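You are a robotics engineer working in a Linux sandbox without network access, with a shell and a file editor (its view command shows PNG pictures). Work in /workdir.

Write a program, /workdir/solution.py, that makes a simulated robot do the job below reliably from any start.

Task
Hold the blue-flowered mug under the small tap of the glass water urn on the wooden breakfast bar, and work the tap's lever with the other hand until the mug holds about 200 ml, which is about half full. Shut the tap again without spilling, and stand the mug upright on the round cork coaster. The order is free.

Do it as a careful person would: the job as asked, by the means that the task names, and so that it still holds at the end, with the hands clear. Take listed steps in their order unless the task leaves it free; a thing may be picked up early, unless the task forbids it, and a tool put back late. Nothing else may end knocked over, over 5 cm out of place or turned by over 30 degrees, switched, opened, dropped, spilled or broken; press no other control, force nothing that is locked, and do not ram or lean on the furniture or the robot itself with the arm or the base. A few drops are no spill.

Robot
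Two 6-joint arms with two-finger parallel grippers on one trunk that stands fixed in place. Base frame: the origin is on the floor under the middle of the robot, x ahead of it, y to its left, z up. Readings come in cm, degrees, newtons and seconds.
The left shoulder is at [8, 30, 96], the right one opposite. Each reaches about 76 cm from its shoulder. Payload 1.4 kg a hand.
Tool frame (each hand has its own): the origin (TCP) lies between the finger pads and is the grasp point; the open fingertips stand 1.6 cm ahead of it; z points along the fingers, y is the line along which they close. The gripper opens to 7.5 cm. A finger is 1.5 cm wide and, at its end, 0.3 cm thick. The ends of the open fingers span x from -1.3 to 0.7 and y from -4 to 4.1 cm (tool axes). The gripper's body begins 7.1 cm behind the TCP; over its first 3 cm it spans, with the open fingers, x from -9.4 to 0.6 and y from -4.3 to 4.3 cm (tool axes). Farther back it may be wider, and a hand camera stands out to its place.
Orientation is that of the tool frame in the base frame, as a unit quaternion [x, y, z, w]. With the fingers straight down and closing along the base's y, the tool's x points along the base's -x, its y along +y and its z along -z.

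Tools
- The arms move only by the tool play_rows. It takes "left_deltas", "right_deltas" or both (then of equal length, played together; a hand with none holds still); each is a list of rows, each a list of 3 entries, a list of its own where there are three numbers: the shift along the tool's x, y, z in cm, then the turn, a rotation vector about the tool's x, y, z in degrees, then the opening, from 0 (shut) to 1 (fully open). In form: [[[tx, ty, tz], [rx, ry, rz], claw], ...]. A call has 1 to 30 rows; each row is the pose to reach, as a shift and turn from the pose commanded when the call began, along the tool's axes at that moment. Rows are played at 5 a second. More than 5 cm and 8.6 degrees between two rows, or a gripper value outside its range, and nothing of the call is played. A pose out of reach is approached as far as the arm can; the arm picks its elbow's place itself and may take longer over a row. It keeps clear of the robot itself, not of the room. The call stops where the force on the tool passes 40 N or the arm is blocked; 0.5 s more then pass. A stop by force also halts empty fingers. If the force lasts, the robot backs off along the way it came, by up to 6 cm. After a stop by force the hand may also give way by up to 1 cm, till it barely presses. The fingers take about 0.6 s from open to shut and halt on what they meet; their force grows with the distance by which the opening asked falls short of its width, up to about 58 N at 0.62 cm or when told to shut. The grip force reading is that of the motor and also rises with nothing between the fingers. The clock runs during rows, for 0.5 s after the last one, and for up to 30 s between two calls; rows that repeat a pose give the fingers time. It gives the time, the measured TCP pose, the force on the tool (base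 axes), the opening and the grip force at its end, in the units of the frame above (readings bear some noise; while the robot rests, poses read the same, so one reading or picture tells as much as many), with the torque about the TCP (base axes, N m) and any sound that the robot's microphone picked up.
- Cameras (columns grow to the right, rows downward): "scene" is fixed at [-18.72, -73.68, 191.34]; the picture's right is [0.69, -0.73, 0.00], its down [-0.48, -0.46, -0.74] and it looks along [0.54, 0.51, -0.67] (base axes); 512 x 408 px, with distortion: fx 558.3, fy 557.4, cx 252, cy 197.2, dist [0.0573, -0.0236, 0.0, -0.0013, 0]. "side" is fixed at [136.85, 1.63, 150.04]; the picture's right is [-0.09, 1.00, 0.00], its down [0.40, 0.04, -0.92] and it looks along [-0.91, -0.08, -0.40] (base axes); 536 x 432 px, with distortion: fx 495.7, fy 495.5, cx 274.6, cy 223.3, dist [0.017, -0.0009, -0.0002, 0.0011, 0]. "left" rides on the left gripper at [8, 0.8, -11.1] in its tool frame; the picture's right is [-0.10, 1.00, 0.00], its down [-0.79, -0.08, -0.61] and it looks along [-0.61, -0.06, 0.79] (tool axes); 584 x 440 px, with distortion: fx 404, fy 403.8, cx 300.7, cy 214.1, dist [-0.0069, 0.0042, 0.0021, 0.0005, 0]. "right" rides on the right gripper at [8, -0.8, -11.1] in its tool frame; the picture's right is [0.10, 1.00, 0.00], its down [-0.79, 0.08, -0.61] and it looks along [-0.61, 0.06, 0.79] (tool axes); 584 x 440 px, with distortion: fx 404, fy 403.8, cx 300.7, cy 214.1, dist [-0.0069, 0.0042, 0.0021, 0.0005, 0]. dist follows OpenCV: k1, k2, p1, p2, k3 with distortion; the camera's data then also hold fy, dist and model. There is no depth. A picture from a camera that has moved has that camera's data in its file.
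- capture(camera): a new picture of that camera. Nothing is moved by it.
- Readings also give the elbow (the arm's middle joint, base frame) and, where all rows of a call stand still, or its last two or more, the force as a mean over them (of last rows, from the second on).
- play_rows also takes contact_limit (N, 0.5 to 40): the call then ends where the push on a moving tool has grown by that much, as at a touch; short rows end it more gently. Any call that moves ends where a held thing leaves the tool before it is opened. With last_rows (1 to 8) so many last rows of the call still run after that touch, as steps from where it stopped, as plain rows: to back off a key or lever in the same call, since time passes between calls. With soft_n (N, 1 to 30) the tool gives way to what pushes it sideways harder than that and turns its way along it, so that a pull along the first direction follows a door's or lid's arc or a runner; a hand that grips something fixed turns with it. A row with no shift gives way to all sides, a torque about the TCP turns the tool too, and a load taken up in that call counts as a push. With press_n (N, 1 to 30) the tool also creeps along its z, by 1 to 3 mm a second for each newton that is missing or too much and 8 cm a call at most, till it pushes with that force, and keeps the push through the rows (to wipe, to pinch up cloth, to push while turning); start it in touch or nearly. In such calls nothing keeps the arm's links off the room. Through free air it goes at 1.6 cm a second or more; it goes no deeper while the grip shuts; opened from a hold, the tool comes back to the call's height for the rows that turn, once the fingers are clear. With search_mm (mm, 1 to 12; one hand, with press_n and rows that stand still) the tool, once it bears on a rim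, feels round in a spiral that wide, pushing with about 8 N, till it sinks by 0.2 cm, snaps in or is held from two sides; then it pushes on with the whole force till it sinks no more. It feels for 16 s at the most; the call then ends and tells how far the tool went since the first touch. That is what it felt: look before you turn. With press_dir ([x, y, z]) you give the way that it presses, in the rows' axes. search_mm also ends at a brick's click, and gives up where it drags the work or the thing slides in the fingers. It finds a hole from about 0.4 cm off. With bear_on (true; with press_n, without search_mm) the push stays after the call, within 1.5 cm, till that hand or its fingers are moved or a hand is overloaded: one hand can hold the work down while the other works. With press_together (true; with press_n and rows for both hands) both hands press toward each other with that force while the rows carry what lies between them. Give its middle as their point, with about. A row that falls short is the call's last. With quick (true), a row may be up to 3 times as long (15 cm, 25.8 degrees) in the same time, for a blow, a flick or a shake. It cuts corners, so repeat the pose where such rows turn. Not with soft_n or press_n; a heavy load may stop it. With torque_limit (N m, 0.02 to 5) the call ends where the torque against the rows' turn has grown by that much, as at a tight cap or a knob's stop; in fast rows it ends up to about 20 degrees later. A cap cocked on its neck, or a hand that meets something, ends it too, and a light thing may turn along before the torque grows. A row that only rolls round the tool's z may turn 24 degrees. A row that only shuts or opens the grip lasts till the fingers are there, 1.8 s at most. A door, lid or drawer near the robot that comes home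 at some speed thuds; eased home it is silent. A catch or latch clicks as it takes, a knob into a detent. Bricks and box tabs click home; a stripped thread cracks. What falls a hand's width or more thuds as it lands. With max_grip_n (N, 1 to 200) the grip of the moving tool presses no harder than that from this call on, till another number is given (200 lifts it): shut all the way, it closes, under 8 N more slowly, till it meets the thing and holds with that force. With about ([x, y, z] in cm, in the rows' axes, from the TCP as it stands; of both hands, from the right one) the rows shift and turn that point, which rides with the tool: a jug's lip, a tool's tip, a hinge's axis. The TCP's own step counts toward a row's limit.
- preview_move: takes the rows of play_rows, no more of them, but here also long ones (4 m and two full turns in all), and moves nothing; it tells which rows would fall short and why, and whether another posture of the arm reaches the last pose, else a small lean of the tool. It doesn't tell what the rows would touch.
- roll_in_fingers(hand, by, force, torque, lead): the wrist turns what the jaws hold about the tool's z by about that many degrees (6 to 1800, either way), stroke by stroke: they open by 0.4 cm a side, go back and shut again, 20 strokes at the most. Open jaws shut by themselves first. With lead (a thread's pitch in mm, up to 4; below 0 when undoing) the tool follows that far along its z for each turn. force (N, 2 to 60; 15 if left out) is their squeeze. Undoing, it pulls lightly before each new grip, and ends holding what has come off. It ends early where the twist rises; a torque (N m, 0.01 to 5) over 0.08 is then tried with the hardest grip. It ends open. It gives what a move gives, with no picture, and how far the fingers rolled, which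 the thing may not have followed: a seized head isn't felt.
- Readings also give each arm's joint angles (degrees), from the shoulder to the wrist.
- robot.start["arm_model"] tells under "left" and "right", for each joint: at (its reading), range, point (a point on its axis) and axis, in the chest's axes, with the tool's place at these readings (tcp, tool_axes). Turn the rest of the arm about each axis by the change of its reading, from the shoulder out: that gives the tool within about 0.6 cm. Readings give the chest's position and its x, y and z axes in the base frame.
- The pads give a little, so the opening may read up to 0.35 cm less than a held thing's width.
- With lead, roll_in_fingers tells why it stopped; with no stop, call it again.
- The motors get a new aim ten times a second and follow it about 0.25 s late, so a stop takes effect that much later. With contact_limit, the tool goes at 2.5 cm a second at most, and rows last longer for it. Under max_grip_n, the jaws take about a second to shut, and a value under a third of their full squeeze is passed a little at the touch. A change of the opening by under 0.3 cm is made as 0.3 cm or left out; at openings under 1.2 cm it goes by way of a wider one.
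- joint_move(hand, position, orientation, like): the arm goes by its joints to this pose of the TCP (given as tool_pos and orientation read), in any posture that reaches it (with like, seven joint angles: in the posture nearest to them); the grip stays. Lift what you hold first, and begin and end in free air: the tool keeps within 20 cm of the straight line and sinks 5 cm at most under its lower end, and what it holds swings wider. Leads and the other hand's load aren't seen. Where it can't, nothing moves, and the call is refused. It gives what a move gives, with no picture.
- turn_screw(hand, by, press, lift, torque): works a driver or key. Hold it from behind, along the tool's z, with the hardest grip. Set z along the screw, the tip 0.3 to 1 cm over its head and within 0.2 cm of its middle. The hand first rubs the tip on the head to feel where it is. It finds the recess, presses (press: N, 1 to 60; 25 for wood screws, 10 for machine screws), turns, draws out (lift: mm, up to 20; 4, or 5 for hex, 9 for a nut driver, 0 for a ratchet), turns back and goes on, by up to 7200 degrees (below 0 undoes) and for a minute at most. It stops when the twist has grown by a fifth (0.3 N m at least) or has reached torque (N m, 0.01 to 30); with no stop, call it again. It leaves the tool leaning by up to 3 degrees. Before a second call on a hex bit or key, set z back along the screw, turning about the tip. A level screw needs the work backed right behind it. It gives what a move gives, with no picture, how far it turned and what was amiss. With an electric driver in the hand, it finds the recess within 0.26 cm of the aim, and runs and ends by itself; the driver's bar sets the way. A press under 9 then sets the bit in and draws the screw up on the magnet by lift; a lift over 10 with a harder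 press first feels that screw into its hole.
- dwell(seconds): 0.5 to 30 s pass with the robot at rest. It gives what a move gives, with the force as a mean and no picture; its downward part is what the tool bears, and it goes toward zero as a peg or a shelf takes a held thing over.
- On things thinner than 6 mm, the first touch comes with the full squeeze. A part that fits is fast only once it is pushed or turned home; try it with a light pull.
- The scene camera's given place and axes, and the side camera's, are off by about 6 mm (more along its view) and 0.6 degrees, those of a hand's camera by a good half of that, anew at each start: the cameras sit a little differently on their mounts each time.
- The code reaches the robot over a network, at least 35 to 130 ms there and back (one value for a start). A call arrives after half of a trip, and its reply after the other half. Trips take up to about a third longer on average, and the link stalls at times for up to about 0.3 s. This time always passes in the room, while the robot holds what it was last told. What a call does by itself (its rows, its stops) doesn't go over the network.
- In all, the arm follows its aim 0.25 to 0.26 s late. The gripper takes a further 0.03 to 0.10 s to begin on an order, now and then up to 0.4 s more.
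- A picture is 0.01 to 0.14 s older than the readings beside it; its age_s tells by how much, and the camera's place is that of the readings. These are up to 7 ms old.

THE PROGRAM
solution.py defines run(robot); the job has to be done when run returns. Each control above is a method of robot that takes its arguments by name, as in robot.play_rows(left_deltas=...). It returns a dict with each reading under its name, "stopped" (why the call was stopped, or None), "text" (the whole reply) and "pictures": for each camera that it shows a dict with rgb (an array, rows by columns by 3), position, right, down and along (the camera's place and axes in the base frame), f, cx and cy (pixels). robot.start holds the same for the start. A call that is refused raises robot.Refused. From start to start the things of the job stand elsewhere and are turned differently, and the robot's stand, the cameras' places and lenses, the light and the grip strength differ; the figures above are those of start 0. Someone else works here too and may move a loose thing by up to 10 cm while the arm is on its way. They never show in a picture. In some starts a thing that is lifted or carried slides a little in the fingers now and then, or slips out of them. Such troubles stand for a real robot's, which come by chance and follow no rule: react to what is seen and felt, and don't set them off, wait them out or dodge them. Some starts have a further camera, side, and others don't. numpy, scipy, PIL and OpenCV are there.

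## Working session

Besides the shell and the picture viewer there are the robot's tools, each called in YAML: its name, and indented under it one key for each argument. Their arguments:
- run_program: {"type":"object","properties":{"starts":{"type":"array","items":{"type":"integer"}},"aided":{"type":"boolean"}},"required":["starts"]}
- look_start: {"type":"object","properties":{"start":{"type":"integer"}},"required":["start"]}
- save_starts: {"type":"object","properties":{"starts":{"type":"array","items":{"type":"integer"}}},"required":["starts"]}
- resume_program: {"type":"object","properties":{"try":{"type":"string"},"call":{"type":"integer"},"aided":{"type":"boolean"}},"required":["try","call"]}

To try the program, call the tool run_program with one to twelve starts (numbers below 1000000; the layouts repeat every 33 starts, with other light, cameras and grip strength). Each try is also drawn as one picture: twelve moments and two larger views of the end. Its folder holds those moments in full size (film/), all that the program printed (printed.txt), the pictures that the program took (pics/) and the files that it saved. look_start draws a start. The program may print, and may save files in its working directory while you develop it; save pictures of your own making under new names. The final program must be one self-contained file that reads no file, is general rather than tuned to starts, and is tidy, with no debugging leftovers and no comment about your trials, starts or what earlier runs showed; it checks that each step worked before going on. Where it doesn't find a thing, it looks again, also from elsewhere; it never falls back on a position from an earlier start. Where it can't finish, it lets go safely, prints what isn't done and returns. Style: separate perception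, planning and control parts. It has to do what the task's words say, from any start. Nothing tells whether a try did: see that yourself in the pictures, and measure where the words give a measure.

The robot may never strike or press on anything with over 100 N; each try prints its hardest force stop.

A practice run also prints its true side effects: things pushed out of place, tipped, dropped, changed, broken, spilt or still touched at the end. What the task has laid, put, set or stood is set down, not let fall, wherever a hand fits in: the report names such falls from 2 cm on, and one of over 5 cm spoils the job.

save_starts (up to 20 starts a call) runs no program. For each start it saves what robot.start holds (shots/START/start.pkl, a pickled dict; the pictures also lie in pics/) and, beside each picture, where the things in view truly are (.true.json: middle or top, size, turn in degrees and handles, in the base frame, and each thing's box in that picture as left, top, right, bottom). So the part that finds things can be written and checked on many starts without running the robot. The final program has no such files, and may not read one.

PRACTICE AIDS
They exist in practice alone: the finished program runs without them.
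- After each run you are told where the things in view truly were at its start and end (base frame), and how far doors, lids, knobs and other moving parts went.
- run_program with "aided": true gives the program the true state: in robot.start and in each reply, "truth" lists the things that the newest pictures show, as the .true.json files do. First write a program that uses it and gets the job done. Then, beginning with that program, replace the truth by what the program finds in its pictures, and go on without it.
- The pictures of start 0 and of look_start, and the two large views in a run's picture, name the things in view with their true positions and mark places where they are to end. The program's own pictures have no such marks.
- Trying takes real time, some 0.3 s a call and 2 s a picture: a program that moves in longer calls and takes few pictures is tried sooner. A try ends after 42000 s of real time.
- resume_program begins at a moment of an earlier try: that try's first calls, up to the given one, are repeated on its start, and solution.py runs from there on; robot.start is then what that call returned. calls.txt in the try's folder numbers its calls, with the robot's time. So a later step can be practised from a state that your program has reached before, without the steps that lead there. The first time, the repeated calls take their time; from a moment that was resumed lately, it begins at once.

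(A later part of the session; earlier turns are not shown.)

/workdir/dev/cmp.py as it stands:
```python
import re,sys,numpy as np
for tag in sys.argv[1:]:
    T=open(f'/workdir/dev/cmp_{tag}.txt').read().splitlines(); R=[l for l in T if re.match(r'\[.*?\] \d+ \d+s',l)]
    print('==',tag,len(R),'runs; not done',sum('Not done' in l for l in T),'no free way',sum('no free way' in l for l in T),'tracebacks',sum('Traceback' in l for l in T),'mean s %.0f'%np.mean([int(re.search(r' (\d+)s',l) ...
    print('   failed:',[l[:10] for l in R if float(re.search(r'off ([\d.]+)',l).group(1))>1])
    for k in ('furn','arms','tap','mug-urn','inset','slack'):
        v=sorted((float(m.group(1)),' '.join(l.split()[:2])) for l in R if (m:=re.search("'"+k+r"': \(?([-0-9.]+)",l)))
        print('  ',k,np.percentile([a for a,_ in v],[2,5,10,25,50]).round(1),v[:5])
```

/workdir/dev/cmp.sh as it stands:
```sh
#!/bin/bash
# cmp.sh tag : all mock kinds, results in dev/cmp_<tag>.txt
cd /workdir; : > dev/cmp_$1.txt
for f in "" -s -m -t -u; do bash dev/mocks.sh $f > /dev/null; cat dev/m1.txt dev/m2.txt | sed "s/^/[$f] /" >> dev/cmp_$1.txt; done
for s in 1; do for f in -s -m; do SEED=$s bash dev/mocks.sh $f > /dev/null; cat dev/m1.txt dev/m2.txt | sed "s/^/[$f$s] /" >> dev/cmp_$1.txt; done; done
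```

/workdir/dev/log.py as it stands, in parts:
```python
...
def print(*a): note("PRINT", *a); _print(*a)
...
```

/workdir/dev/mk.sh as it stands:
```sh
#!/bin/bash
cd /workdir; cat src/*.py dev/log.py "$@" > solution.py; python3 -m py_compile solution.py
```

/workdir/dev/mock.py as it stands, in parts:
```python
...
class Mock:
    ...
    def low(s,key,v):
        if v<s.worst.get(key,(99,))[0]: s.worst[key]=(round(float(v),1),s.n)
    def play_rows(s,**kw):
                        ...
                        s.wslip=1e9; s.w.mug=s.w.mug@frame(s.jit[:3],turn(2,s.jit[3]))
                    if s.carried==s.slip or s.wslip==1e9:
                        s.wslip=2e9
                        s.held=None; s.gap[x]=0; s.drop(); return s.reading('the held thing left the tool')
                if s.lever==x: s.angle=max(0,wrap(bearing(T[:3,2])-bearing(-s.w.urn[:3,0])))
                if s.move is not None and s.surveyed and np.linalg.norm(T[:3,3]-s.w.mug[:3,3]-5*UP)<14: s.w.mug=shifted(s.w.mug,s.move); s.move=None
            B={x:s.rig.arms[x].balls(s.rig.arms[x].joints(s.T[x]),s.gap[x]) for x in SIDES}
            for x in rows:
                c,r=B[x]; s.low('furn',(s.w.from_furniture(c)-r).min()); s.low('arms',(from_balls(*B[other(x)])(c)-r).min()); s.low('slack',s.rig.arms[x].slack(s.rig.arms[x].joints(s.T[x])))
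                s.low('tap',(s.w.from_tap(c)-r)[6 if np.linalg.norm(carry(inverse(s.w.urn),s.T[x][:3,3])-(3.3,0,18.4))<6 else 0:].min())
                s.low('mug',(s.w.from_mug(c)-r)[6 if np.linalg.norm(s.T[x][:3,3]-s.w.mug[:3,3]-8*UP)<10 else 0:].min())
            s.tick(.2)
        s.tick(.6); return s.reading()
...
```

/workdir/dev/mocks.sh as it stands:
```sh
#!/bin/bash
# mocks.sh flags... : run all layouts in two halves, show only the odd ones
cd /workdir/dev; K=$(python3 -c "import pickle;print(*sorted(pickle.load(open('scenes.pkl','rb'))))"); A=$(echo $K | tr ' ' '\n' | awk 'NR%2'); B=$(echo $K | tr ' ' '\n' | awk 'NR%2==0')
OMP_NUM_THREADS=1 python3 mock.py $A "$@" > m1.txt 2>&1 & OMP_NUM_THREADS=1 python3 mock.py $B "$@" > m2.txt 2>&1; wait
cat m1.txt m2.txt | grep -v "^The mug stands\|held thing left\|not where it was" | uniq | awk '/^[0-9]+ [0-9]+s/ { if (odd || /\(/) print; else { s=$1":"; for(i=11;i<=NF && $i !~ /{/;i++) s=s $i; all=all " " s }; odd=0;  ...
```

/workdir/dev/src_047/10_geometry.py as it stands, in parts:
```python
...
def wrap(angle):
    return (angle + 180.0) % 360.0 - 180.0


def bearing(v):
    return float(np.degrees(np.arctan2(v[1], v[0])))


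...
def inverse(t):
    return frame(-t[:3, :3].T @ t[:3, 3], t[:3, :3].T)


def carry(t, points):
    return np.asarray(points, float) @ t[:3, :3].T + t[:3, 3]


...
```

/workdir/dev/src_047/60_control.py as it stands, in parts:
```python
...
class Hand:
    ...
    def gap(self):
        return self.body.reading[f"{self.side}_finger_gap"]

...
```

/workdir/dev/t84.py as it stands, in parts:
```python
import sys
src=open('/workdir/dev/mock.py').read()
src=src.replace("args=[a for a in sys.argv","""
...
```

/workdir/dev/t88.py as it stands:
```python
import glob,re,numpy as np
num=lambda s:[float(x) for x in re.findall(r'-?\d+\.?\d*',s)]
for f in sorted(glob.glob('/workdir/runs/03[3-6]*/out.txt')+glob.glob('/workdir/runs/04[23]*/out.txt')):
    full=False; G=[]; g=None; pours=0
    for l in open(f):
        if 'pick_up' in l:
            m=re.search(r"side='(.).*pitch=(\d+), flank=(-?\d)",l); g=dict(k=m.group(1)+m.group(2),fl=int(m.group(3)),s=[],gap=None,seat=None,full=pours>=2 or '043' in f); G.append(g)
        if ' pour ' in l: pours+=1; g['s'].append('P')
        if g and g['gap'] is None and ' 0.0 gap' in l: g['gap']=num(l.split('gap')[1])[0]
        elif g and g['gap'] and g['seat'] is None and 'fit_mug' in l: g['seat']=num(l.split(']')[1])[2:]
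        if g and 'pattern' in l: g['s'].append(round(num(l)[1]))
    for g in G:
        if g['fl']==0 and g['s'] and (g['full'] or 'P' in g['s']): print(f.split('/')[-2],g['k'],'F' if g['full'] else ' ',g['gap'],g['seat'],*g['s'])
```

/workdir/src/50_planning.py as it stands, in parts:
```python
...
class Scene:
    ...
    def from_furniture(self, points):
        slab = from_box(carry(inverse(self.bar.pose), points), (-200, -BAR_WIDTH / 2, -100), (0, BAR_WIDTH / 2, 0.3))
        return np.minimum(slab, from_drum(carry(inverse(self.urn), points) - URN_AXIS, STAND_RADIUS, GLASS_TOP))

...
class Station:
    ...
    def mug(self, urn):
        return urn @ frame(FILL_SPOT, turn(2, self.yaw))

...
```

```bash
cd /workdir && grep "\] 8 \|\] 18 " dev/cmp_new.txt | cut -c1-220; cd dev; python3 mock.py 8 -u -v | cut -c1-200 | head -40; grep -n "STAND_RADIUS\|GLASS_TOP\|URN_AXIS" ../src/40_urn.py | head; sed -n '/def balls/,/^$/p' ../src/10_geometry.py; grep -n "BALLS" -A6 ../src/10_geometry.py | head -40
```

```text
[] 8 222s calls 83 pics 61 water 200 off 0.0 rR rH lH {'furn': 3.0, 'arms': 2.4, 'slack': 4.3, 'tap': 2.6, 'mug': 1.3, 'inset': 3.9, 'mug-urn': 4.4} 7
[] 18 257s calls 97 pics 75 water 197 off 0.0 rR lH rH lH {'furn': 2.0, 'arms': 1.8, 'slack': 10.9, 'tap': 4.0, 'mug': 1.3, 'inset': 3.8, 'mug-urn': 3.5} 7
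[-s] 8 264s calls 99 pics 72 water 201 off 0.0 rR rH rH lH {'furn': (-0.2, 51), 'arms': 2.4, 'slack': 4.3, 'tap': 2.6, 'mug': (0.7, 42), 'inset': 3.9, 'mug-urn': 4.4} 8
[-s] 18 317s calls 122 pics 90 water 202 off 0.0 rR lH rH rH lH {'furn': (0.9, 55), 'arms': 1.8, 'slack': 10.9, 'tap': 3.8, 'mug': 1.0, 'inset': 3.8, 'mug-urn': 3.5} 10
[-m] 8 245s calls 89 pics 66 water 200 off 0.0 rR rH lH {'furn': 3.0, 'arms': 2.4, 'slack': 4.3, 'tap': 2.6, 'mug': 1.3, 'inset': 6.8, 'mug-urn': 3.8} 8
[-m] 18 280s calls 103 pics 80 water 197 off 0.0 rR lH rH lH {'furn': 2.0, 'arms': 1.8, 'slack': 10.7, 'tap': 4.0, 'mug': 1.3, 'inset': 3.8, 'mug-urn': 3.5} 9
[-t] 8 264s calls 99 pics 72 water 203 off 0.0 rR rH rH lH {'furn': (-0.2, 51), 'arms': 2.4, 'slack': 4.3, 'tap': 2.6, 'mug': (0.7, 42), 'inset': 3.9, 'mug-urn': 4.4} 8
[-t] 18 297s calls 112 pics 86 water 196 off 0.0 rR lH rH rH lH {'furn': (0.9, 55), 'arms': 1.8, 'slack': 10.9, 'tap': 3.8, 'mug': 1.0, 'inset': 3.8, 'mug-urn': 3.5} 9
[-u] 8 283s calls 108 pics 76 water 199 off 0.0 rR rH rH lH {'furn': (-0.2, 64), 'arms': 2.4, 'slack': 4.3, 'tap': 2.6, 'mug': (0.7, 55), 'inset': 3.9, 'mug-urn': 4.4} 9
[-u] 18 317s calls 122 pics 90 water 200 off 0.0 rR lH rH rH lH {'furn': (0.9, 67), 'arms': 1.8, 'slack': 10.9, 'tap': 3.8, 'mug': 1.0, 'inset': 3.8, 'mug-urn': 3.5} 9
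[-s1] 8 264s calls 98 pics 72 water 201 off 0.0 rR rH rH lH {'furn': (-0.2, 51), 'arms': 2.4, 'slack': 4.3, 'tap': 2.6, 'mug': 1.1, 'inset': 3.9, 'mug-urn': 4.4} 9
[-s1] 18 289s calls 108 pics 83 water 201 off 0.0 rR rR lH rH lH {'furn': 2.0, 'arms': 1.8, 'slack': 10.7, 'tap': 4.0, 'mug': 1.3, 'inset': 3.8, 'mug-urn': 3.5} 11
[-m1] 8 266s calls 99 pics 76 water 200 off 0.0 rR rR rH lH {'furn': 3.0, 'arms': 2.4, 'slack': 9.7, 'tap': 2.6, 'mug': 1.3, 'inset': 5.1, 'mug-urn': 3.5} 12
[-m1] 18 280s calls 103 pics 80 water 198 off 0.0 rR lH rH lH {'furn': 2.0, 'arms': 1.8, 'slack': 10.7, 'tap': 4.0, 'mug': 1.3, 'inset': 3.8, 'mug-urn': 3.5} 11
   station (np.float64(7.652037324939286), Station(grip=Grip(side='right', pitch=65, flank=0, heading=180.0), yaw=np.float64(100.0), pitch=80, angle=27))
   legs 244 [('r', 50, 1, 90, [50.0, -12.0], -107), ('r', 65, 0, 180, [60.0, -7.0], -122)]
   legs 82 [('r', 65, 0, 180, [60.0, -7.0], -122)]
Could not fill the mug this time, as a move ended early (the held thing left the tool).
   station (np.float64(7.652037324939286), Station(grip=Grip(side='right', pitch=65, flank=0, heading=180.0), yaw=np.float64(100.0), pitch=80, angle=27))
   legs 416 [('r', 65, 0, 180, [60.0, -7.0], -120)]
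   legs 206 [('r', 65, 0, 180, [62.0, 1.0], 176), ('l', 65, 0, 180, [75.0, 13.0], 176)]
   legs 128 [('l', 65, 0, 180, [75.0, 13.0], 176)]
The mug stands on the coaster with about 199 ml of water.
8 283s calls 108 pics 76 water 199 off 0.0 rR rH rH lH {'furn': (-0.2, 64), 'arms': 2.4, 'slack': 4.3, 'tap': 2.6, 'mug': (0.7, 55), 'inset': 3.9, 'mug-urn': 4.4} 12
8:URN_AXIS = np.array([-12.3, 0.0, 0.0])
9:STAND_RADIUS, STAND_UNDER, STAND_TOP = 9.85, 12.35, 13.85
10:LEGS = URN_AXIS + 8.0 * level(np.arange(45, 360, 90))
11:GLASS_RADIUS, GLASS_TOP = 8.75, 25.0
18:    facing = bearing(eye - URN_AXIS) + np.linspace(-60, 60, 20)
19:    parts = [Edges.ring(STAND_RADIUS, z, facing).moved(frame(URN_AXIS)) for z in (STAND_UNDER, STAND_TOP)]
23:        parts.append(replace(edges, seen=np.hypot(*(sight - URN_AXIS)[:, :2].T) > STAND_RADIUS + 0.3))
46:    hull = URN_AXIS + np.vstack([STAND_RADIUS * around + STAND_UNDER * UP, GLASS_RADIUS * around + GLASS_TOP * UP])
53:        return pose @ frame(URN_AXIS / 2) @ frame(x[1:], turn(2, x[0])) @ frame(-URN_AXIS / 2)
82:    for radius, height, sign in ((STAND_RADIUS, 13.1, -2), (GLASS_RADIUS, 16.0, 1), (GLASS_RADIUS, 19.0, 0.5),
    def balls(self, q, gap):
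        """Centres and radii of balls that cover the fingers (the first six), the hand and the forearm."""
        hand = [(x, s * (gap / 2 + y), z, r) for x, y, z, r in ((0, 0, 0.7, 0.9), (-1, 0.2, -1.5, 1.6), (-2.2, 0.8, -4.6, 2.7))
                for s in (-1, 1)]
        hand += [(x, s * max(2.2, gap / 2), -8.0, 2.9) for x in (-2.2, -6.6) for s in (-1, 1)]
        hand = np.array(hand + [(8.6, 0, -11.9, 2.0), (4, 0, -12, 1.5), (-4.4, 0, -12, 3.6), (-4.4, 0, -16.6, 4.0)])
        pose, bones = self.pose(q), self.skeleton(q)
        elbow, end, wrist = (bones[..., k:k + 1, :] for k in (1, 2, 3))
        motor = wrist + 7.0 * np.cross(unit(wrist - end), level(q[..., :1] + 90))
        forearm = elbow + (end - elbow) * np.linspace(0, 1, 6)[:, None]
        centres = hand[:, :3] @ np.swapaxes(pose[..., :3, :3], -1, -2) + pose[..., None, :3, 3]
        return np.concatenate([centres, motor, forearm], -2), np.r_[hand[:, 3], 4.2, 6.0, np.full(5, 4.3)]
```

```bash
cd /workdir/dev && cat > t91.py <<'EOF'
src=open('/workdir/dev/mock.py').read().replace("c,r=B[x]; s.low('furn'","c,r=B[x]; d=s.w.from_furniture(c)-r\n                if d.min()<1: print(s.n,i,x,d.argmin(),d.min().round(2),carry(inverse(s.w.urn),c[d.argmin()]).round(1),'tcp in mug',carry(inverse(s.w.mug),s.T[x][:3,3]).round(1),'mug',carry(inverse(s.w.urn),s.w.mug[:3,3]).round(1),round(wrap(bearing(s.w.mug[:3,0])-bearing(s.w.urn[:3,0]))),s.gap[x])\n                s.low('furn'")
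exec(src)
EOF
python3 t91.py 8 18 -u | cut -c1-200; cd ..; pgrep -f cmp.sh; python3 dev/cmp.py new
```

```text
Could not fill the mug this time, as a move ended early (the held thing left the tool).
64 1 right 4 0.87 [-4.  10.5 11.7] tcp in mug [ 9.1 -0.   7.7] mug [ 2.  -0.6  0. ] 105 4.4
64 2 right 4 0.5 [-3.8  9.9 11.5] tcp in mug [ 8.4 -0.   7.6] mug [ 2.  -0.6  0. ] 105 4.4
64 3 right 4 0.14 [-3.7  9.3 11.3] tcp in mug [ 7.8 -0.   7.4] mug [ 2.  -0.6  0. ] 105 4.4
64 4 right 4 -0.19 [-3.5  8.7 11.2] tcp in mug [ 7.1 -0.   7.2] mug [ 2.  -0.6  0. ] 105 4.4
64 5 right 4 -0.19 [-3.5  8.7 11.2] tcp in mug [ 7.1 -0.   7.2] mug [ 2.  -0.6  0. ] 105 4.4
65 0 right 8 0.93 [-3.  10.1 16.6] tcp in mug [ 7.1 -0.   7.2] mug [ 2.  -0.6 -0. ] 105 0.7
65 1 right 8 0.93 [-3.  10.1 16.6] tcp in mug [ 7.1 -0.   7.2] mug [ 2.  -0.6 -0. ] 105 0.7
66 0 right 8 0.93 [-3.  10.1 16.9] tcp in mug [ 7.1 -0.   7.2] mug [ 2.  -0.6  0.3] 105 0.7
66 1 right 8 0.93 [-3.  10.1 17.1] tcp in mug [ 7.1 -0.   7.2] mug [ 2.  -0.6  0.5] 105 0.7
66 2 right 8 0.93 [-3.  10.1 17.4] tcp in mug [ 7.1 -0.   7.2] mug [ 2.  -0.6  0.8] 105 0.7
66 3 right 8 0.93 [-3.  10.1 17.7] tcp in mug [ 7.1 -0.   7.2] mug [ 2.  -0.6  1.1] 105 0.7
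66 4 right 8 0.93 [-3.  10.1 17.9] tcp in mug [ 7.1 -0.   7.2] mug [ 2.  -0.6  1.3] 105 0.7
66 5 right 8 0.93 [-3.  10.1 18.2] tcp in mug [ 7.1 -0.   7.2] mug [ 2.  -0.6  1.6] 105 0.7
66 6 right 8 0.93 [-3.  10.1 18.2] tcp in mug [ 7.1 -0.   7.2] mug [ 2.  -0.6  1.6] 105 0.7
The mug stands on the coaster with about 199 ml of water.
8 283s calls 108 pics 76 water 199 off 0.0 rR rH rH lH {'furn': (-0.2, 64), 'arms': 2.4, 'slack': 4.3, 'tap': 2.6, 'mug': (0.7, 55), 'inset': 3.9, 'mug-urn': 4.4} 12
Could not fill the mug this time, as a move ended early (the held thing left the tool).
67 0 right 4 0.94 [-2.5  9.3 12.8] tcp in mug [7.4 0.3 8.9] mug [ 2.7 -0.4  0. ] 98 4.4
67 1 right 4 0.94 [-2.5  9.3 12.8] tcp in mug [7.4 0.3 8.9] mug [ 2.7 -0.4  0. ] 98 4.4
The mug stands on the coaster with about 200 ml of water.
18 317s calls 122 pics 90 water 200 off 0.0 rR lH rH rH lH {'furn': (0.9, 67), 'arms': 1.8, 'slack': 10.9, 'tap': 3.8, 'mug': 1.0, 'inset': 3.8, 'mug-urn': 3.5} 12
== new 196 runs; not done 1 no free way 0 tracebacks 0 mean s 241
   failed: ['[-m] 31 33']
   furn [0.8 0.9 1.9 2.2 2.8] [(-0.2, '[-s1] 8'), (-0.2, '[-s] 8'), (-0.2, '[-t] 8'), (-0.2, '[-u] 8'), (0.9, '[-s] 18')]
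   arms [1.7 1.7 1.7 2.1 2.5] [(1.7, '[-m1] 22'), (1.7, '[-m1] 23'), (1.7, '[-m1] 7'), (1.7, '[-m] 22'), (1.7, '[-m] 23')]
   tap [1.9 2.1 2.5 2.8 3.7] [(1.9, '[-m1] 16'), (1.9, '[-m] 16'), (1.9, '[-t] 16'), (1.9, '[-u] 16'), (1.9, '[] 16')]
   mug-urn [1.9 1.9 1.9 3.5 4.2] [(1.9, '[-m1] 14'), (1.9, '[-m1] 16'), (1.9, '[-m1] 22'), (1.9, '[-m1] 27'), (1.9, '[-m1] 29')]
   inset [1.9 1.9 2.1 3.8 4.5] [(1.9, '[-m1] 14'), (1.9, '[-m1] 29'), (1.9, '[-m] 29'), (1.9, '[-s1] 14'), (1.9, '[-s1] 29')]
   slack [1.9 2.1 2.8 4.8 8.4] [(1.6, '[-s1] 23'), (1.7, '[-s1] 15'), (1.7, '[-s] 4'), (1.9, '[-s1] 5'), (1.9, '[-s] 5')]
```

```bash
cd /workdir && bash dev/mk.sh && cp -r src dev/src_049
```

```text
(no output)
```

run_program:
  starts: [269,286,330,305,315,307,318,313,316,301,326,311]
  aided: true

```text
start 269: the program ran to its end; ended at 248 s after 139 calls; force stops 0; side effects: none; picture: runs/049_start269/film.png
truly, at the start (base frame, cm): floral mug middle [59.8, -17.2, 100.0], turned 97.0 degrees; cork coaster middle [55.4, 21.9, 95.3], turned -172.0 degrees; water filter urn tap middle [49.0, 1.0, 113.1], turned to 0.0 degrees (shut 0.0, open 80.0)
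truly, at the end (base frame, cm): floral mug middle [53.1, 22.9, 100.7], turned 135.0 degrees; cork coaster middle [55.4, 21.9, 95.3], turned -172.0 degrees; water filter urn tap middle [49.0, 1.1, 113.1], turned to -0.0 degrees (shut 0.0, open 80.0)
truly, parts that move: water filter urn tap turns from 0 (shut) to 80 (open) degrees: 0 at the start, 0 to 34.9 on the way, -0 at the end
Could not fill the mug this time, as the mug is not where it was.
The mug stands on the coaster with about 197 ml of water.

start 286: the program ran to its end; ended at 289 s after 162 calls; force stops 0; side effects: none; picture: runs/049_start286/film.png
truly, at the start (base frame, cm): floral mug middle [59.9, -14.3, 100.0], turned 167.0 degrees; cork coaster middle [53.3, 23.7, 95.3], turned 8.0 degrees; water filter urn tap middle [54.6, 6.0, 113.1], turned to 0.0 degrees (shut 0.0, open 80.0)
truly, at the end (base frame, cm): floral mug middle [52.1, 25.3, 100.7], turned 128.0 degrees; cork coaster middle [53.3, 23.7, 95.3], turned 8.0 degrees; water filter urn tap middle [54.6, 6.1, 113.1], turned to -0.0 degrees (shut 0.0, open 80.0)
truly, parts that move: water filter urn tap turns from 0 (shut) to 80 (open) degrees: 0 at the start, 0 to 34.8 on the way, -0 at the end
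Could not fill the mug this time, as a move ended early (stopped in row 10 (left hand): the held thing left the tool; the commanded pose is now the measured one).
Could not stand it on the coaster this time, as a move ended early (left hand out of reach, approached as far as the arm can).
The mug stands on the coaster with about 203 ml of water.

start 330: the program ran to its end; ended at 238 s after 139 calls; force stops 0; side effects: none; picture: runs/049_start330/film.png
truly, at the start (base frame, cm): floral mug middle [62.4, -31.7, 100.0], turned 22.0 degrees; cork coaster middle [69.8, 10.4, 95.3], turned -142.0 degrees; water filter urn tap middle [57.9, -13.4, 113.1], turned to 0.0 degrees (shut 0.0, open 80.0)
truly, at the end (base frame, cm): floral mug middle [68.3, 11.6, 100.7], turned 138.0 degrees; cork coaster middle [69.8, 10.4, 95.3], turned -142.0 degrees; water filter urn tap middle [57.9, -13.3, 113.1], turned to -0.0 degrees (shut 0.0, open 80.0)
truly, parts that move: water filter urn tap turns from 0 (shut) to 80 (open) degrees: 0 at the start, 0 to 35 on the way, -0 at the end
The mug stands on the coaster with about 205 ml of water.

start 305: the program ran to its end; ended at 260 s after 154 calls; force stops 0; side effects: none; picture: runs/049_start305/film.png
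truly, at the start (base frame, cm): floral mug middle [56.7, -32.7, 100.0], turned -33.0 degrees; cork coaster middle [75.3, 12.9, 95.3], turned -63.0 degrees; water filter urn tap middle [60.4, -7.4, 113.1], turned to 0.0 degrees (shut 0.0, open 80.0)
truly, at the end (base frame, cm): floral mug middle [72.6, 12.4, 100.7], turned 176.0 degrees; cork coaster middle [75.3, 12.9, 95.3], turned -63.0 degrees
truly, parts that move: water filter urn tap turns from 0 (shut) to 80 (open) degrees: 0 at the start, 0 to 29.1 on the way, -0 at the end
The mug stands on the coaster with about 199 ml of water.

start 315: the program ran to its end; ended at 427 s after 259 calls; force stops 0; side effects: none; picture: runs/049_start315/film.png
truly, at the start (base frame, cm): floral mug middle [53.0, -27.2, 100.0], turned -2.0 degrees; cork coaster middle [70.9, 17.1, 95.3], turned -36.0 degrees; water filter urn tap middle [58.4, -0.4, 113.1], turned to 0.0 degrees (shut 0.0, open 80.0)
truly, at the end (base frame, cm): floral mug middle [68.0, 17.1, 100.7], turned 168.0 degrees; cork coaster middle [70.8, 17.1, 95.3], turned -36.0 degrees
truly, parts that move: water filter urn tap turns from 0 (shut) to 80 (open) degrees: 0 at the start, 0 to 35.6 on the way, -0 at the end
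Could not stand it on the coaster this time, as the mug has slid too far in the fingers.
Could not stand it on the coaster this time, as a move ended early (stopped in row 7 (right hand): the held thing left the tool; the commanded pose is now the measured one).
The mug stands on the coaster with about 199 ml of water.

start 307: the program ran to its end; ended at 449 s after 270 calls; force stops 0; side effects: none; picture: runs/049_start307/film.png
truly, at the start (base frame, cm): floral mug middle [71.0, -1.3, 100.0], turned 22.0 degrees; cork coaster middle [68.5, 35.4, 95.3], turned -55.0 degrees; water filter urn tap middle [57.9, 16.5, 113.1], turned to 0.0 degrees (shut 0.0, open 80.0)
truly, at the end (base frame, cm): floral mug middle [65.8, 34.7, 100.7], turned -168.0 degrees; cork coaster middle [68.5, 35.4, 95.3], turned -55.0 degrees; water filter urn tap middle [57.9, 16.6, 113.1], turned to -0.0 degrees (shut 0.0, open 80.0)
truly, parts that move: water filter urn tap turns from 0 (shut) to 80 (open) degrees: 0 at the start, 0 to 20.1 on the way, -0 at the end
Could not fill the mug this time, as the mug has slid too far in the fingers.
Could not fill the mug this time, as a move ended early (stopped in row 10 (right hand): the held thing left the tool; the commanded pose is now the measured one).
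Could not fill the mug this time, as a move ended early (stopped in row 9 (right hand): the held thing left the tool; the commanded pose is now the measured one).
The mug stands on the coaster with about 203 ml of water.

start 318: the program ran to its end; ended at 313 s after 188 calls; force stops 0; side effects: none; picture: runs/049_start318/film.png
truly, at the start (base frame, cm): floral mug middle [57.0, -28.6, 100.0], turned -21.0 degrees; cork coaster middle [71.8, 9.3, 95.3], turned -43.0 degrees
truly, at the end (base frame, cm): floral mug middle [69.5, 9.7, 100.7], turned 161.0 degrees; cork coaster middle [71.8, 9.3, 95.3], turned -43.0 degrees
truly, parts that move: water filter urn tap turns from 0 (shut) to 80 (open) degrees: 0 at the start, 0 to 27.2 on the way, -0 at the end
The mug stands on the coaster with about 191 ml of water.

start 313: the program ran to its end; ended at 362 s after 210 calls; force stops 0; side effects: none; picture: runs/049_start313/film.png
truly, at the start (base frame, cm): floral mug middle [51.9, -15.2, 100.0], turned -4.0 degrees; cork coaster middle [54.0, 19.7, 95.3], turned 61.0 degrees; water filter urn tap middle [48.1, 1.0, 113.1], turned to 0.0 degrees (shut 0.0, open 80.0)
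truly, at the end (base frame, cm): floral mug middle [52.1, 20.7, 100.7], turned 121.0 degrees; cork coaster middle [54.0, 19.7, 95.3], turned 61.0 degrees; water filter urn tap middle [48.1, 1.2, 113.1], turned to -0.0 degrees (shut 0.0, open 80.0)
truly, parts that move: water filter urn tap turns from 0 (shut) to 80 (open) degrees: 0 at the start, 0 to 34.3 on the way, -0 at the end
Could not fill the mug this time, as the mug has slipped.
Could not fill the mug this time, as the mug has slipped.
The mug stands on the coaster with about 205 ml of water.

start 316: the program ran to its end; ended at 295 s after 188 calls; force stops 0; side effects: none; picture: runs/049_start316/film.png
truly, at the start (base frame, cm): floral mug middle [38.5, -19.4, 100.0], turned -38.0 degrees; cork coaster middle [68.7, 12.0, 95.3], turned -94.0 degrees; kitchen-side bar stool middle [53.7, -46.7, 34.5], turned 135.0 degrees; water filter urn middle [60.6, -16.5, 107.5], turned -135.0 degrees
truly, at the end (base frame, cm): floral mug middle [66.4, 11.8, 100.7], turned -178.0 degrees; cork coaster middle [68.7, 12.0, 95.3], turned -94.0 degrees; water filter urn middle [60.6, -16.5, 107.5], turned -135.0 degrees; water filter urn tap middle [52.4, -8.3, 113.1], turned to -0.0 degrees (shut 0.0, open 80.0)
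truly, parts that move: water filter urn tap turns from 0 (shut) to 80 (open) degrees: 0 at the start, 0 to 36.2 on the way, -0 at the end
The mug stands on the coaster with about 199 ml of water.

start 301: the program ran to its end; ended at 241 s after 136 calls; force stops 0; side effects: none; picture: runs/049_start301/film.png
truly, at the start (base frame, cm): floral mug middle [61.1, -15.7, 100.0], turned -141.0 degrees; cork coaster middle [48.9, 24.3, 95.3], turned 95.0 degrees; water filter urn tap middle [57.9, 11.8, 113.1], turned to 0.0 degrees (shut 0.0, open 80.0)
truly, at the end (base frame, cm): floral mug middle [46.9, 25.2, 100.7], turned 135.0 degrees; cork coaster middle [48.9, 24.3, 95.3], turned 95.0 degrees; water filter urn tap middle [57.8, 12.6, 113.1], turned to -0.0 degrees (shut 0.0, open 80.0)
truly, parts that move: water filter urn tap turns from 0 (shut) to 80 (open) degrees: 0 at the start, 0 to 34.9 on the way, -0 at the end
The mug stands on the coaster with about 208 ml of water.

start 326: the program ran to its end; ended at 329 s after 195 calls; force stops 0; side effects: none; picture: runs/049_start326/film.png
truly, at the start (base frame, cm): floral mug middle [62.1, -29.4, 100.0], turned -107.0 degrees; cork coaster middle [70.8, 9.9, 95.3], turned -145.0 degrees; water filter urn tap middle [57.2, -9.0, 113.1], turned to 0.0 degrees (shut 0.0, open 80.0); water filter urn middle [68.8, -9.0, 107.5], turned -90.0 degrees
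truly, at the end (base frame, cm): floral mug middle [68.6, 10.5, 100.7], turned 131.0 degrees; cork coaster middle [70.8, 9.9, 95.3], turned -145.0 degrees; water filter urn tap middle [57.2, -8.8, 113.1], turned to -0.0 degrees (shut 0.0, open 80.0)
truly, parts that move: water filter urn tap turns from 0 (shut) to 80 (open) degrees: 0 at the start, 0 to 34.7 on the way, -0 at the end
Could not fill the mug this time, as the mug has slipped.
Could not stand it on the coaster this time, as the mug has slid too far in the fingers.
The mug stands on the coaster with about 203 ml of water.

start 311: the program ran to its end; ended at 365 s after 205 calls; force stops 0; side effects: none; picture: runs/049_start311/film.png
truly, at the start (base frame, cm): floral mug middle [60.4, -20.7, 100.0], turned -178.0 degrees; cork coaster middle [53.8, 23.6, 95.3], turned -14.0 degrees; water filter urn tap middle [49.0, 1.0, 113.1], turned to 0.0 degrees (shut 0.0, open 80.0)
truly, at the end (base frame, cm): floral mug middle [51.8, 24.4, 100.7], turned 136.0 degrees; cork coaster middle [53.8, 23.6, 95.3], turned -14.0 degrees; water filter urn tap middle [49.0, 1.2, 113.1], turned to -0.0 degrees (shut 0.0, open 80.0)
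truly, parts that move: water filter urn tap turns from 0 (shut) to 80 (open) degrees: 0 at the start, 0 to 34.9 on the way, -0 at the end
Could not fill the mug this time, as the mug is not where it was.
Could not fill the mug this time, as the mug has slipped.
Could not fill the mug this time, as a move ended early (stopped in row 12 (left hand): the held thing left the tool; the commanded pose is now the measured one).
The mug stands on the coaster with about 203 ml of water.
```

```bash
cd /workdir; sed "s#glob.glob('/workdir/runs/03\[3-6\]\*/out.txt')+glob.glob('/workdir/runs/04\[23\]\*/out.txt')#glob.glob('/workdir/runs/049*/out.txt')#; s/if g\['fl'\]==0 and g\['s'\] and (g\['full'\] or 'P' in g\['s'\]): print(f.split('\/')\[-2\],g\['k'\]/if 1: print(f.split('\/')[-2],g['k'],g['fl']/" dev/t88.py > dev/t92.py; python3 dev/t92.py; for k in 313 326 311; do echo == $k; grep -n -B8 "has slipped" runs/049_start$k/out.txt | cut -c1-190; done
```

```text
049_start269 r50 -1   None None
049_start269 r50 -1   1.0 [-0.08, -0.13, -0.08] 0 0 0
049_start269 l55 0   0.8 [-0.15, 0.01, -0.02] 0 0 0 0 P 0 0 P 0 0 0 -1 0 0 0
049_start286 r55 0   0.81 [-0.04, -0.05, -0.02] 0 0
049_start286 l55 0   0.81 [-0.11, -0.05, -0.01] 0
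049_start286 l55 0   0.79 [-0.1, -0.04, -0.0] 0 0 3 3 P 0 0 P 0 0 0 0 4 3
049_start301 r55 0   0.82 [-0.18, -0.15, -0.05] 0 0 0
049_start301 l65 0   0.79 [-0.09, 0.27, 0.05] 1 0 0 0 P 0 0 P 0 0 0 0 0 0
049_start305 r50 1   1.1 [0.02, 0.02, -0.14] -5 0 -6
049_start305 r65 0   0.8 [0.22, 0.06, 0.01] 0 0 2 0 P 0 0 P 0 3 0 4 0
049_start305 l65 0 F 0.82 [0.01, 0.29, -0.01] 0 1 0 0 0
049_start307 r74 1   0.99 [-0.06, -0.02, -0.03] -4 -3
049_start307 r62 1   0.9 [0.15, 0.19, -0.13] 0
049_start307 r74 1   0.87 [0.21, 0.09, 0.01] -2 0 0
049_start307 l50 -1   1.19 [0.11, 0.06, -0.1] 0 -1
049_start307 r65 0   0.81 [-0.18, -0.01, -0.04] 0 0
049_start307 r65 0   0.81 [-0.19, -0.25, 0.0] 0 0 0 P 0 0 P 0 0 0 0 0
049_start307 l55 0 F 0.81 [-0.09, 0.05, -0.01] 0 0 0 0 0 0
049_start311 r55 0   None None
049_start311 r55 0   0.81 [-0.1, -0.06, 0.05] 1
049_start311 r55 0   0.81 [-0.06, -0.23, 0.04] 0 4 0
049_start311 l55 0   0.81 [-0.19, 0.05, -0.04] 0
049_start311 l55 0   0.81 [-0.13, 0.01, -0.03] 4 0 0 0 P 0 1 P 0 0 0 0 3 0 0 0
049_start313 r50 -1   1.12 [-0.16, 0.15, -0.05] 1
049_start313 r50 -1   0.97 [0.09, 0.05, -0.01] -1 0 0
049_start313 r50 -1   1.21 [0.02, -0.03, -0.05] -2 0
049_start313 r50 -1   1.08 [0.12, -0.1, -0.07] 0 0 0
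049_start313 l55 0   0.79 [0.0, 0.19, -0.03] 0 0 3 0 0 P 0 0 P 0 0 0 0 0 -1 0
049_start315 r50 -1   1.04 [0.18, -0.27, -0.11] 0 0 0 0
049_start315 l55 0   0.8 [-0.04, -0.02, 0.0] 0 0 0
049_start315 r65 0   0.8 [-0.02, -0.05, -0.02] 0 0 0 0 P -1 0 P 0 6 P 0 1 5 2
049_start315 r55 0 F 0.8 [0.03, -0.1, -0.0]
049_start315 r55 0 F 0.8 [-0.04, 0.17, -0.04] 0 0 0
049_start315 l55 0 F 0.8 [-0.09, 0.02, -0.01] 0 0 0 0 5 0 0
049_start316 r50 1   1.12 [-0.14, 0.33, -0.11] -1 0 0
049_start316 r50 1   1.06 [-0.54, 0.19, -0.1] -1 0
049_start316 r65 0   0.81 [-0.11, -0.03, -0.06] 0 0 0 P 0 0 P 0 0 P 0 0 0 0 0 0 0
049_start316 l55 0 F 0.81 [-0.04, -0.0, 0.01] 0 0 0 0 0
049_start318 r50 -1   1.16 [-0.03, -0.05, -0.11] 0 -1 0 0
049_start318 l55 0   0.79 [-0.17, 0.0, 0.03] 0 0 0
049_start318 r65 0   0.79 [-0.04, -0.01, -0.02] 0 0 -1 1 P 0 0 P 0 5 1 1 0 0
049_start318 l55 0 F 0.82 [-0.13, -0.0, 0.01] 0 0 0 0
049_start326 r50 1   1.02 [-0.18, 0.1, -0.15] 0 0
049_start326 r55 0   0.8 [-0.23, -0.01, -0.04] 0 0 0
049_start326 l65 0   0.8 [-0.13, 0.01, 0.04] 0 0 0 0 P 0 0 P 0 0 3 2 0 0 4 18
049_start326 l65 0 F 0.83 [-0.09, 0.09, 0.11] 0 0 0 0
049_start330 r50 1   1.0 [0.24, -0.19, -0.06] 0 0 0 0 0
049_start330 l65 0   0.79 [0.2, -0.11, 0.01] 0 0 2 0 P 0 0 P 0 0 0 0 0 0 0 0 0 0
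== 313
56-  #32 [54.4] sight [ 49.33 -14.73  95.05] yaw -5 tilt 0.0
57-  #34 [58.1] reach right err [-0.1   0.1  -0.16] 0.2 trim [ 0.3  -0.43  0.2   0.    0.   -0.15]
58-  #35 [59.5] fingers right 0.0 gap 1.12 F [2.8, 1.4, 1.4] off [-0.02  0.45  0.13]
59-  #36 [59.5] look right TRUE mug [ 49.6  -14.93  95.2 ] yaw 1.0 tilt 2 lever 0.0
60-   fit_mug ['right'] [-0.15 -0.08 -0.16  0.15 -0.05] 0.74 41 1.0 41.0
61-  #38 [62.8] reach right err [ 0.34 -0.04 -0.18] 0.9 trim [-0.17 -0.16  0.85 -0.65  0.26  0.27]
62-  #39 [62.8] look right TRUE mug [ 51.32 -15.62  95.5 ] yaw -8.0 tilt 7 lever 0.0
63-   pattern [-0.17  0.55  0.21  0.09  0.04 -0.01] 0.09 745
64:PRINT Could not fill the mug this time, as the mug has slipped.
--
140-   fit_mug ['right'] [-1.11  0.29  0.02 -0.03 -0.05] 0.85 35 1.0 33.0
141-  #88 [145.6] reach right err [ 0.14 -0.07 -0.23] 1.0 trim [0. 0. 0. 0. 0. 0.]
142-  #89 [145.6] look right TRUE mug [ 51.48 -16.06  96.3 ] yaw 56.0 tilt 3 lever 0.0
143-   pattern [ 1.96 -2.3   0.88 -0.02  0.01  0.01] 0.99 765
144-  #89 [145.6] check_hold [ 50.92 -15.94  96.25] yaw 51 tilt 3.3 floor 95.03 in hand [-0.27 -0.32 -0.11] [-3.04  1.25 -2.11]
145-#89 [145.6] carry_along
146-  #91 [150.0] look right TRUE mug [ 52.34 -15.79  95.2 ] yaw 97.0 tilt 2 lever 0.0
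147-   pattern [0. 0. 0. 0. 0. 0.] 0.22 765
148:PRINT Could not fill the mug this time, as the mug has slipped.
== 326
102-   pattern [-0.02 -0.01 -0.06  0.   -0.   -0.  ] 0.99 811
103-  #58 [85.2] check_hold [ 61.08 -28.34  96.01] yaw -133 tilt 1.1 floor 94.95 in hand [-0.21  0.03 -0.22] [-0.4   0.03 -0.19]
104-#58 [85.2] carry_along
105-  #60 [88.7] look right TRUE mug [ 61.7  -23.48  96.3 ] yaw -162.0 tilt 2 lever 0.0
106-   pattern [-0.32  0.26 -0.24 -0.01  0.01 -0.01] 0.97 811
107-  #60 [88.7] check_hold [ 58.92 -23.97  96.28] yaw -161 tilt 0.6 floor 94.95 in hand [-0.18 -0.03 -0.25] [-0.39 -0.23  0.21]
108-  #62 [92.2] look right TRUE mug [ 57.34 -16.88  95.  ] yaw 166.0 tilt 0 lever 0.0
109-   pattern [-0.36 -0.16  1.07  0.02  0.02 -0.04] 0.01 811
110:PRINT Could not fill the mug this time, as the mug has slipped.
== 311
85-  #47 [88.8] sight [ 72.09 -18.5   94.82] yaw 171 tilt 0.0
86-  #49 [92.0] reach right err [ 0.02 -0.06 -0.23] 0.4 trim [ 0.   -0.6   0.66 -0.32  0.41  0.24]
87-  #50 [93.4] fingers right 0.0 gap 0.81 F [6.8, 1.7, 2.2] off [-0.04 -0.03 -0.05]
88-  #51 [93.4] look right TRUE mug [ 71.48 -18.28  95.  ] yaw 172.0 tilt 0 lever 0.0
89-   fit_mug ['right'] [-0.01  0.   -0.1  -0.06  0.05] 0.67 67 1.0 30.0
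90-  #56 [99.6] reach right err [0.68 0.06 1.02] 2.8 trim [-0.05  0.58  1.38  2.5   0.6   0.  ]
91-  #57 [99.6] look right TRUE mug [ 70.76 -18.22  95.  ] yaw 168.0 tilt 0 lever 0.0
92-   pattern [-0.55  0.56 -0.32 -0.    0.02 -0.04] 0.0 784
93:PRINT Could not fill the mug this time, as the mug has slipped.
```

```bash
cd /workdir && for k in 326 315; do echo == $k; grep -n -B14 -A22 "slid too far" runs/049_start$k/out.txt | grep -v "look scene\|look side\|fit_mug \['s" | cut -c1-190; done; echo == 286;  grep -n -B24 -A22 "out of reach" runs/049_start286/out.txt | grep -v "look scene\|look side\|fit_mug \['s" | cut -c1-190
```

```text
== 326
226-  #137 [226.9] look left TRUE mug [58.48  0.92 96.7 ] yaw 110.0 tilt 4 lever -0.0
227-   pattern [-0.22  2.37 -0.02  0.01  0.    0.01] 0.96 888
228-  #137 [226.9] check_hold [56.77  2.22 96.55] yaw 109 tilt 2.6 floor 95.17 in hand [ 0.63  0.16 -0.64] [ 0.23 -5.45 -0.79]
229-  #139 [229.6] look left TRUE mug [59.65  5.39 96.7 ] yaw 115.0 tilt 2 lever -0.0
230-   pattern [ 0.04  0.   -0.06  0.    0.   -0.  ] 0.96 888
231-  #139 [229.6] check_hold [57.81  6.49 96.51] yaw 114 tilt 1.2 floor 95.17 in hand [ 0.64  0.17 -0.64] [ 0.3  -5.45 -0.8 ]
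232-  #141 [232.2] look left TRUE mug [63.25  8.99 98.  ] yaw 115.0 tilt 2 lever -0.0
233-   pattern [ 0.03 -0.07 -0.   -0.   -0.    0.01] 0.95 888
234-  #141 [232.2] check_hold [61.58 10.06 97.78] yaw 114 tilt 0.6 floor 95.17 in hand [ 0.62  0.18 -0.63] [ 0.31 -5.38 -0.83]
235-  #143 [234.4] look left TRUE mug [67.26  9.1  97.7 ] yaw 122.0 tilt 7 lever -0.0
236-   pattern [-0.8   4.06 -0.03  0.06  0.02 -0.  ] 0.94 888
237-  #143 [234.4] check_hold [65.29 10.09 97.44] yaw 122 tilt 4.4 floor 95.17 in hand [ 1.22  0.04 -1.13] [ 0.07 -9.45 -0.07]
238-  #145 [236.9] look left TRUE mug [70.53  9.62 97.4 ] yaw 128.0 tilt 27 lever -0.0
239-   pattern [ 0.21 17.73 -1.7   0.11 -0.    0.02] 0.76 888
240:PRINT Could not stand it on the coaster this time, as the mug has slid too far in the fingers.
241-#145 [236.9] set_down
242-  #148 [241.9] fingers left 4.4 gap 4.41 F [5.6, 0.4, 1.0] off [-0.22 -0.25  0.1 ]
243-#150 [248.0] find_mug_again
244-  #152 [252.3] look left TRUE mug [69.18 12.5  95.7 ] yaw 116.0 tilt 0 lever -0.0
245-  #155 [262.3] look right TRUE mug [69.18 12.5  95.7 ] yaw 116.0 tilt 0 lever -0.0
248-   find_mug 4.52
249-   fit_mug 4 [ 0.01 -0.    0.75 -0.27  0.35] 0.53 341 1.0 192.0
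250-   fit_mug ['left'] [ 0.   -0.   -0.58  0.24  0.79] 0.87 88 1.0 48.0
251-   fit_mug ['right'] [0.   0.   0.5  0.18 0.44] 0.47 82 1.0 48.0
254-   handle 116.0 0.59 -0.18
255-#158 [268.1] stand_on_coaster
256-  #160 [272.9] look left TRUE mug [69.18 12.5  95.7 ] yaw 116.0 tilt 0 lever -0.0
257-   fit_mug ['left'] [-1.34  0.42  0.38  0.28  0.77] 0.89 73 1.0 44.0
258-   fit_coaster ['left'] [-0.38 -0.31  0.01] 0.9 25
259-  #160 [272.9] coaster_in [69.08  9.68 95.42] mug [67.6  12.46 95.41] TRUE [70.8, 9.9, 95.3]
260-   legs 156 [('l', 65, 0, 180, [69.0, 10.0], 131)]
261-#160 [272.9] pick_up Grip(side='left', pitch=65, flank=0, heading=180.0)
262-  #162 [278.7] look left TRUE mug [69.18 12.5  95.7 ] yaw 116.0 tilt 0 lever -0.0
== 315
244-  #151 [242.5] look left TRUE mug [57.17 -0.45 96.8 ] yaw -119.0 tilt 5 lever -0.0
245-   fit_urn ['left'] [ 0.66  0.31 -0.23 -0.1 ] 0.51 108
246-   fit_mug ['left'] [ 2.9  -3.84  0.24 -0.93  0.85] 0.88 70 1.0 44.0
247-   lever 3 0.63 0.82
248-   water [(6.25, 0.19)] lowest [1.75]
249-  #151 [242.5] inspect (0, 199.08064584086114) expected 198 dose 607 urn [59.   -1.83 95.06] yaw 136 tilt 0.0
250-#152 [247.9] stand_on_coaster
251-   legs 210 [('r', 65, 0, 180, [57.0, -1.0], -178), ('l', 55, 0, 180, [70.0, 17.0], 167)]
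252-#152 [247.9] carry_along
253-  #154 [251.2] look right TRUE mug [55.86  0.86 96.5 ] yaw -133.0 tilt 10 lever -0.0
254-   pattern [ 0.25  5.37  0.18 -0.01 -0.02 -0.03] 0.68 880
255-  #154 [251.2] check_hold [55.18  0.3  95.96] yaw -133 tilt 7.1 floor 94.72 in hand [ 1.7  -0.04 -1.56] [ -0.85 -12.45   0.  ]
256-  #156 [254.2] look right TRUE mug [56.51  1.35 97.7 ] yaw -155.0 tilt 11 lever -0.0
257-   pattern [-0.01  2.42  0.1   0.01 -0.02  0.  ] 0.84 880
258:PRINT Could not stand it on the coaster this time, as the mug has slid too far in the fingers.
259-#156 [254.2] set_down
260-  #159 [259.2] fingers right 4.4 gap 4.42 F [0.6, 0.9, 1.7] off [-0.24  0.43  0.07]
261-#161 [266.1] find_mug_again
262-  #163 [270.4] look left TRUE mug [55.17  0.64 95.  ] yaw -152.0 tilt 0 lever -0.0
263-  #166 [279.6] look right TRUE mug [55.17  0.64 95.  ] yaw -152.0 tilt 0 lever -0.0
266-   find_mug 3.15
267-   fit_mug 4 [-0.    0.01  0.38  0.05  0.27] 0.64 325 0.99 174.0
268-   fit_mug ['left'] [-0.   -0.   -0.58  0.11  0.31] 0.89 88 1.0 48.0
269-   fit_mug ['right'] [0.   0.   0.1  0.15 0.28] 0.89 88 1.0 48.0
272-   handle -151.0 0.54 -0.24
273-#169 [284.5] stand_on_coaster
274-   legs 197 [('r', 55, 0, 180, [54.0, 0.0], -166), ('l', 55, 0, 180, [70.0, 17.0], 164)]
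275-#169 [284.5] pick_up Grip(side='right', pitch=55, flank=0, heading=180.0)
276-  #171 [289.3] look right TRUE mug [55.17  0.64 95.  ] yaw -152.0 tilt 0 lever -0.0
277-   fit_mug ['right'] [ 0.    0.   -0.28  0.   -0.45] 0.85 74 1.0 46.0
280-   fit_mug ['right'] [ 0.    0.   -0.03 -0.   -0.01] 0.85 74 1.0 46.0
== 286
214-   water [(1.75, 0.06), (6.35, 0.27)] lowest [1.75]
215-  #133 [225.0] inspect (0, 203.28808129018526) expected 198 dose 632 urn [55.32  6.37 95.12] yaw 179 tilt 0.0
216-#134 [231.2] stand_on_coaster
217-   legs 93 [('l', 55, 0, 180, [52.0, 24.0], 129)]
218-#134 [231.2] carry_along
219-  #136 [234.5] look left TRUE mug [53.32 11.97 97.  ] yaw 105.0 tilt 1 lever -0.0
220-   pattern [ 0.03  0.   -0.03  0.01 -0.   -0.01] 0.97 809
221-  #136 [234.5] check_hold [52.64 13.   96.69] yaw 106 tilt 0.5 floor 95.01 in hand [ 0.89 -0.13 -0.9 ] [-0.4  -6.57  0.53]
222-  #138 [237.2] look left TRUE mug [53.97 17.55 97.3 ] yaw 119.0 tilt 0 lever -0.0
223-   pattern [-0.09  0.14  0.05 -0.    0.   -0.  ] 0.98 809
224-  #138 [237.2] check_hold [53.07 18.47 96.98] yaw 120 tilt 0.4 floor 95.01 in hand [ 0.91 -0.15 -0.91] [-0.49 -6.7   0.58]
225-  #140 [240.0] look left TRUE mug [53.43 23.12 97.1 ] yaw 128.0 tilt 4 lever -0.0
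226-   pattern [ 0.01  3.74 -0.16  0.04 -0.01 -0.  ] 0.98 809
227-  #140 [240.0] check_hold [52.2  24.14 96.7 ] yaw 129 tilt 3.6 floor 95.01 in hand [ 1.48 -0.13 -1.33] [ -0.36 -10.44   0.65]
228-  #141 [241.1] reach left err [ 0.05  0.18 -0.23] 0.4 trim [-0.09  0.09 -0.52  0.55 -0.53  0.58]
229-  #143 [246.7] look right TRUE mug [53.33 23.22 97.2 ] yaw 128.0 tilt 4 lever -0.0
230-   fit_mug ['right'] [-0.62 -3.48  0.34  0.48  0.63] 0.87 81 1.0 46.0
231-   fit_coaster ['right'] [-0.1   0.14  0.09] 0.82 36
232-  #143 [246.7] coaster_in [52.32 23.9  95.8 ] mug [52.41 23.93 97.06] TRUE [53.3, 23.7, 95.3]
233-  #145 [252.4] look left TRUE mug [53.33 23.22 97.2 ] yaw 128.0 tilt 4 lever -0.0
234-   pattern [ 0.05  2.55 -0.02  0.03  0.    0.02] 0.98 809
235-  #145 [252.4] check_hold [52.16 24.13 96.75] yaw 129 tilt 2.7 floor 95.01 in hand [ 1.87 -0.12 -1.62] [ -0.34 -13.     0.6 ]
236-  #146 [253.6] reach left err [ 0.08  0.17 -0.12] 0.4 trim [-0.09  0.09 -0.52  0.55 -0.53  0.58]
237-#146 [253.6] set_down
238:SOUND 149 ["left hand out of reach, approached as far as the arm can: row 1 (row 1: the arm can't take that pose from this posture; short by 0.0 cm and 3.0 degrees)"]
239:PRINT Could not stand it on the coaster this time, as a move ended early (left hand out of reach, approached as far as the arm can).
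240-#149 [259.2] set_down
241-#151 [263.4] find_mug_again
242-  #153 [267.6] look left TRUE mug [53.33 23.72 95.7 ] yaw 128.0 tilt 0 lever -0.0
243-  #156 [276.5] look right TRUE mug [53.33 23.72 95.7 ] yaw 128.0 tilt 0 lever -0.0
246-   find_mug 4.52
247-   fit_mug 4 [-0.   -0.    1.03 -0.46  0.43] 0.48 346 1.0 192.0
248-   fit_mug ['left'] [ 0.   -0.   -0.71 -0.16  0.77] 0.86 88 1.0 48.0
249-   fit_mug ['right'] [ 0.   -0.   -0.79  0.71  0.88] 0.79 84 1.0 48.0
252-   handle 128.0 0.9 -0.47
253-#159 [281.4] stand_on_coaster
254-  #161 [285.4] look left TRUE mug [53.33 23.72 95.7 ] yaw 128.0 tilt 0 lever -0.0
255-   fit_mug ['left'] [-2.03  1.14  0.45  0.72  0.75] 0.95 82 1.0 45.0
256-   fit_coaster ['left'] [ 0.06 -0.43  0.09] 0.91 36
257-  #161 [285.4] coaster_in [52.38 23.48 95.45] mug [52.69 23.59 95.35] TRUE [53.3, 23.7, 95.3]
258-#161 [285.4] set_down
259-PRINT The mug stands on the coaster with about 203 ml of water.
260-END 289.1 163 65
```

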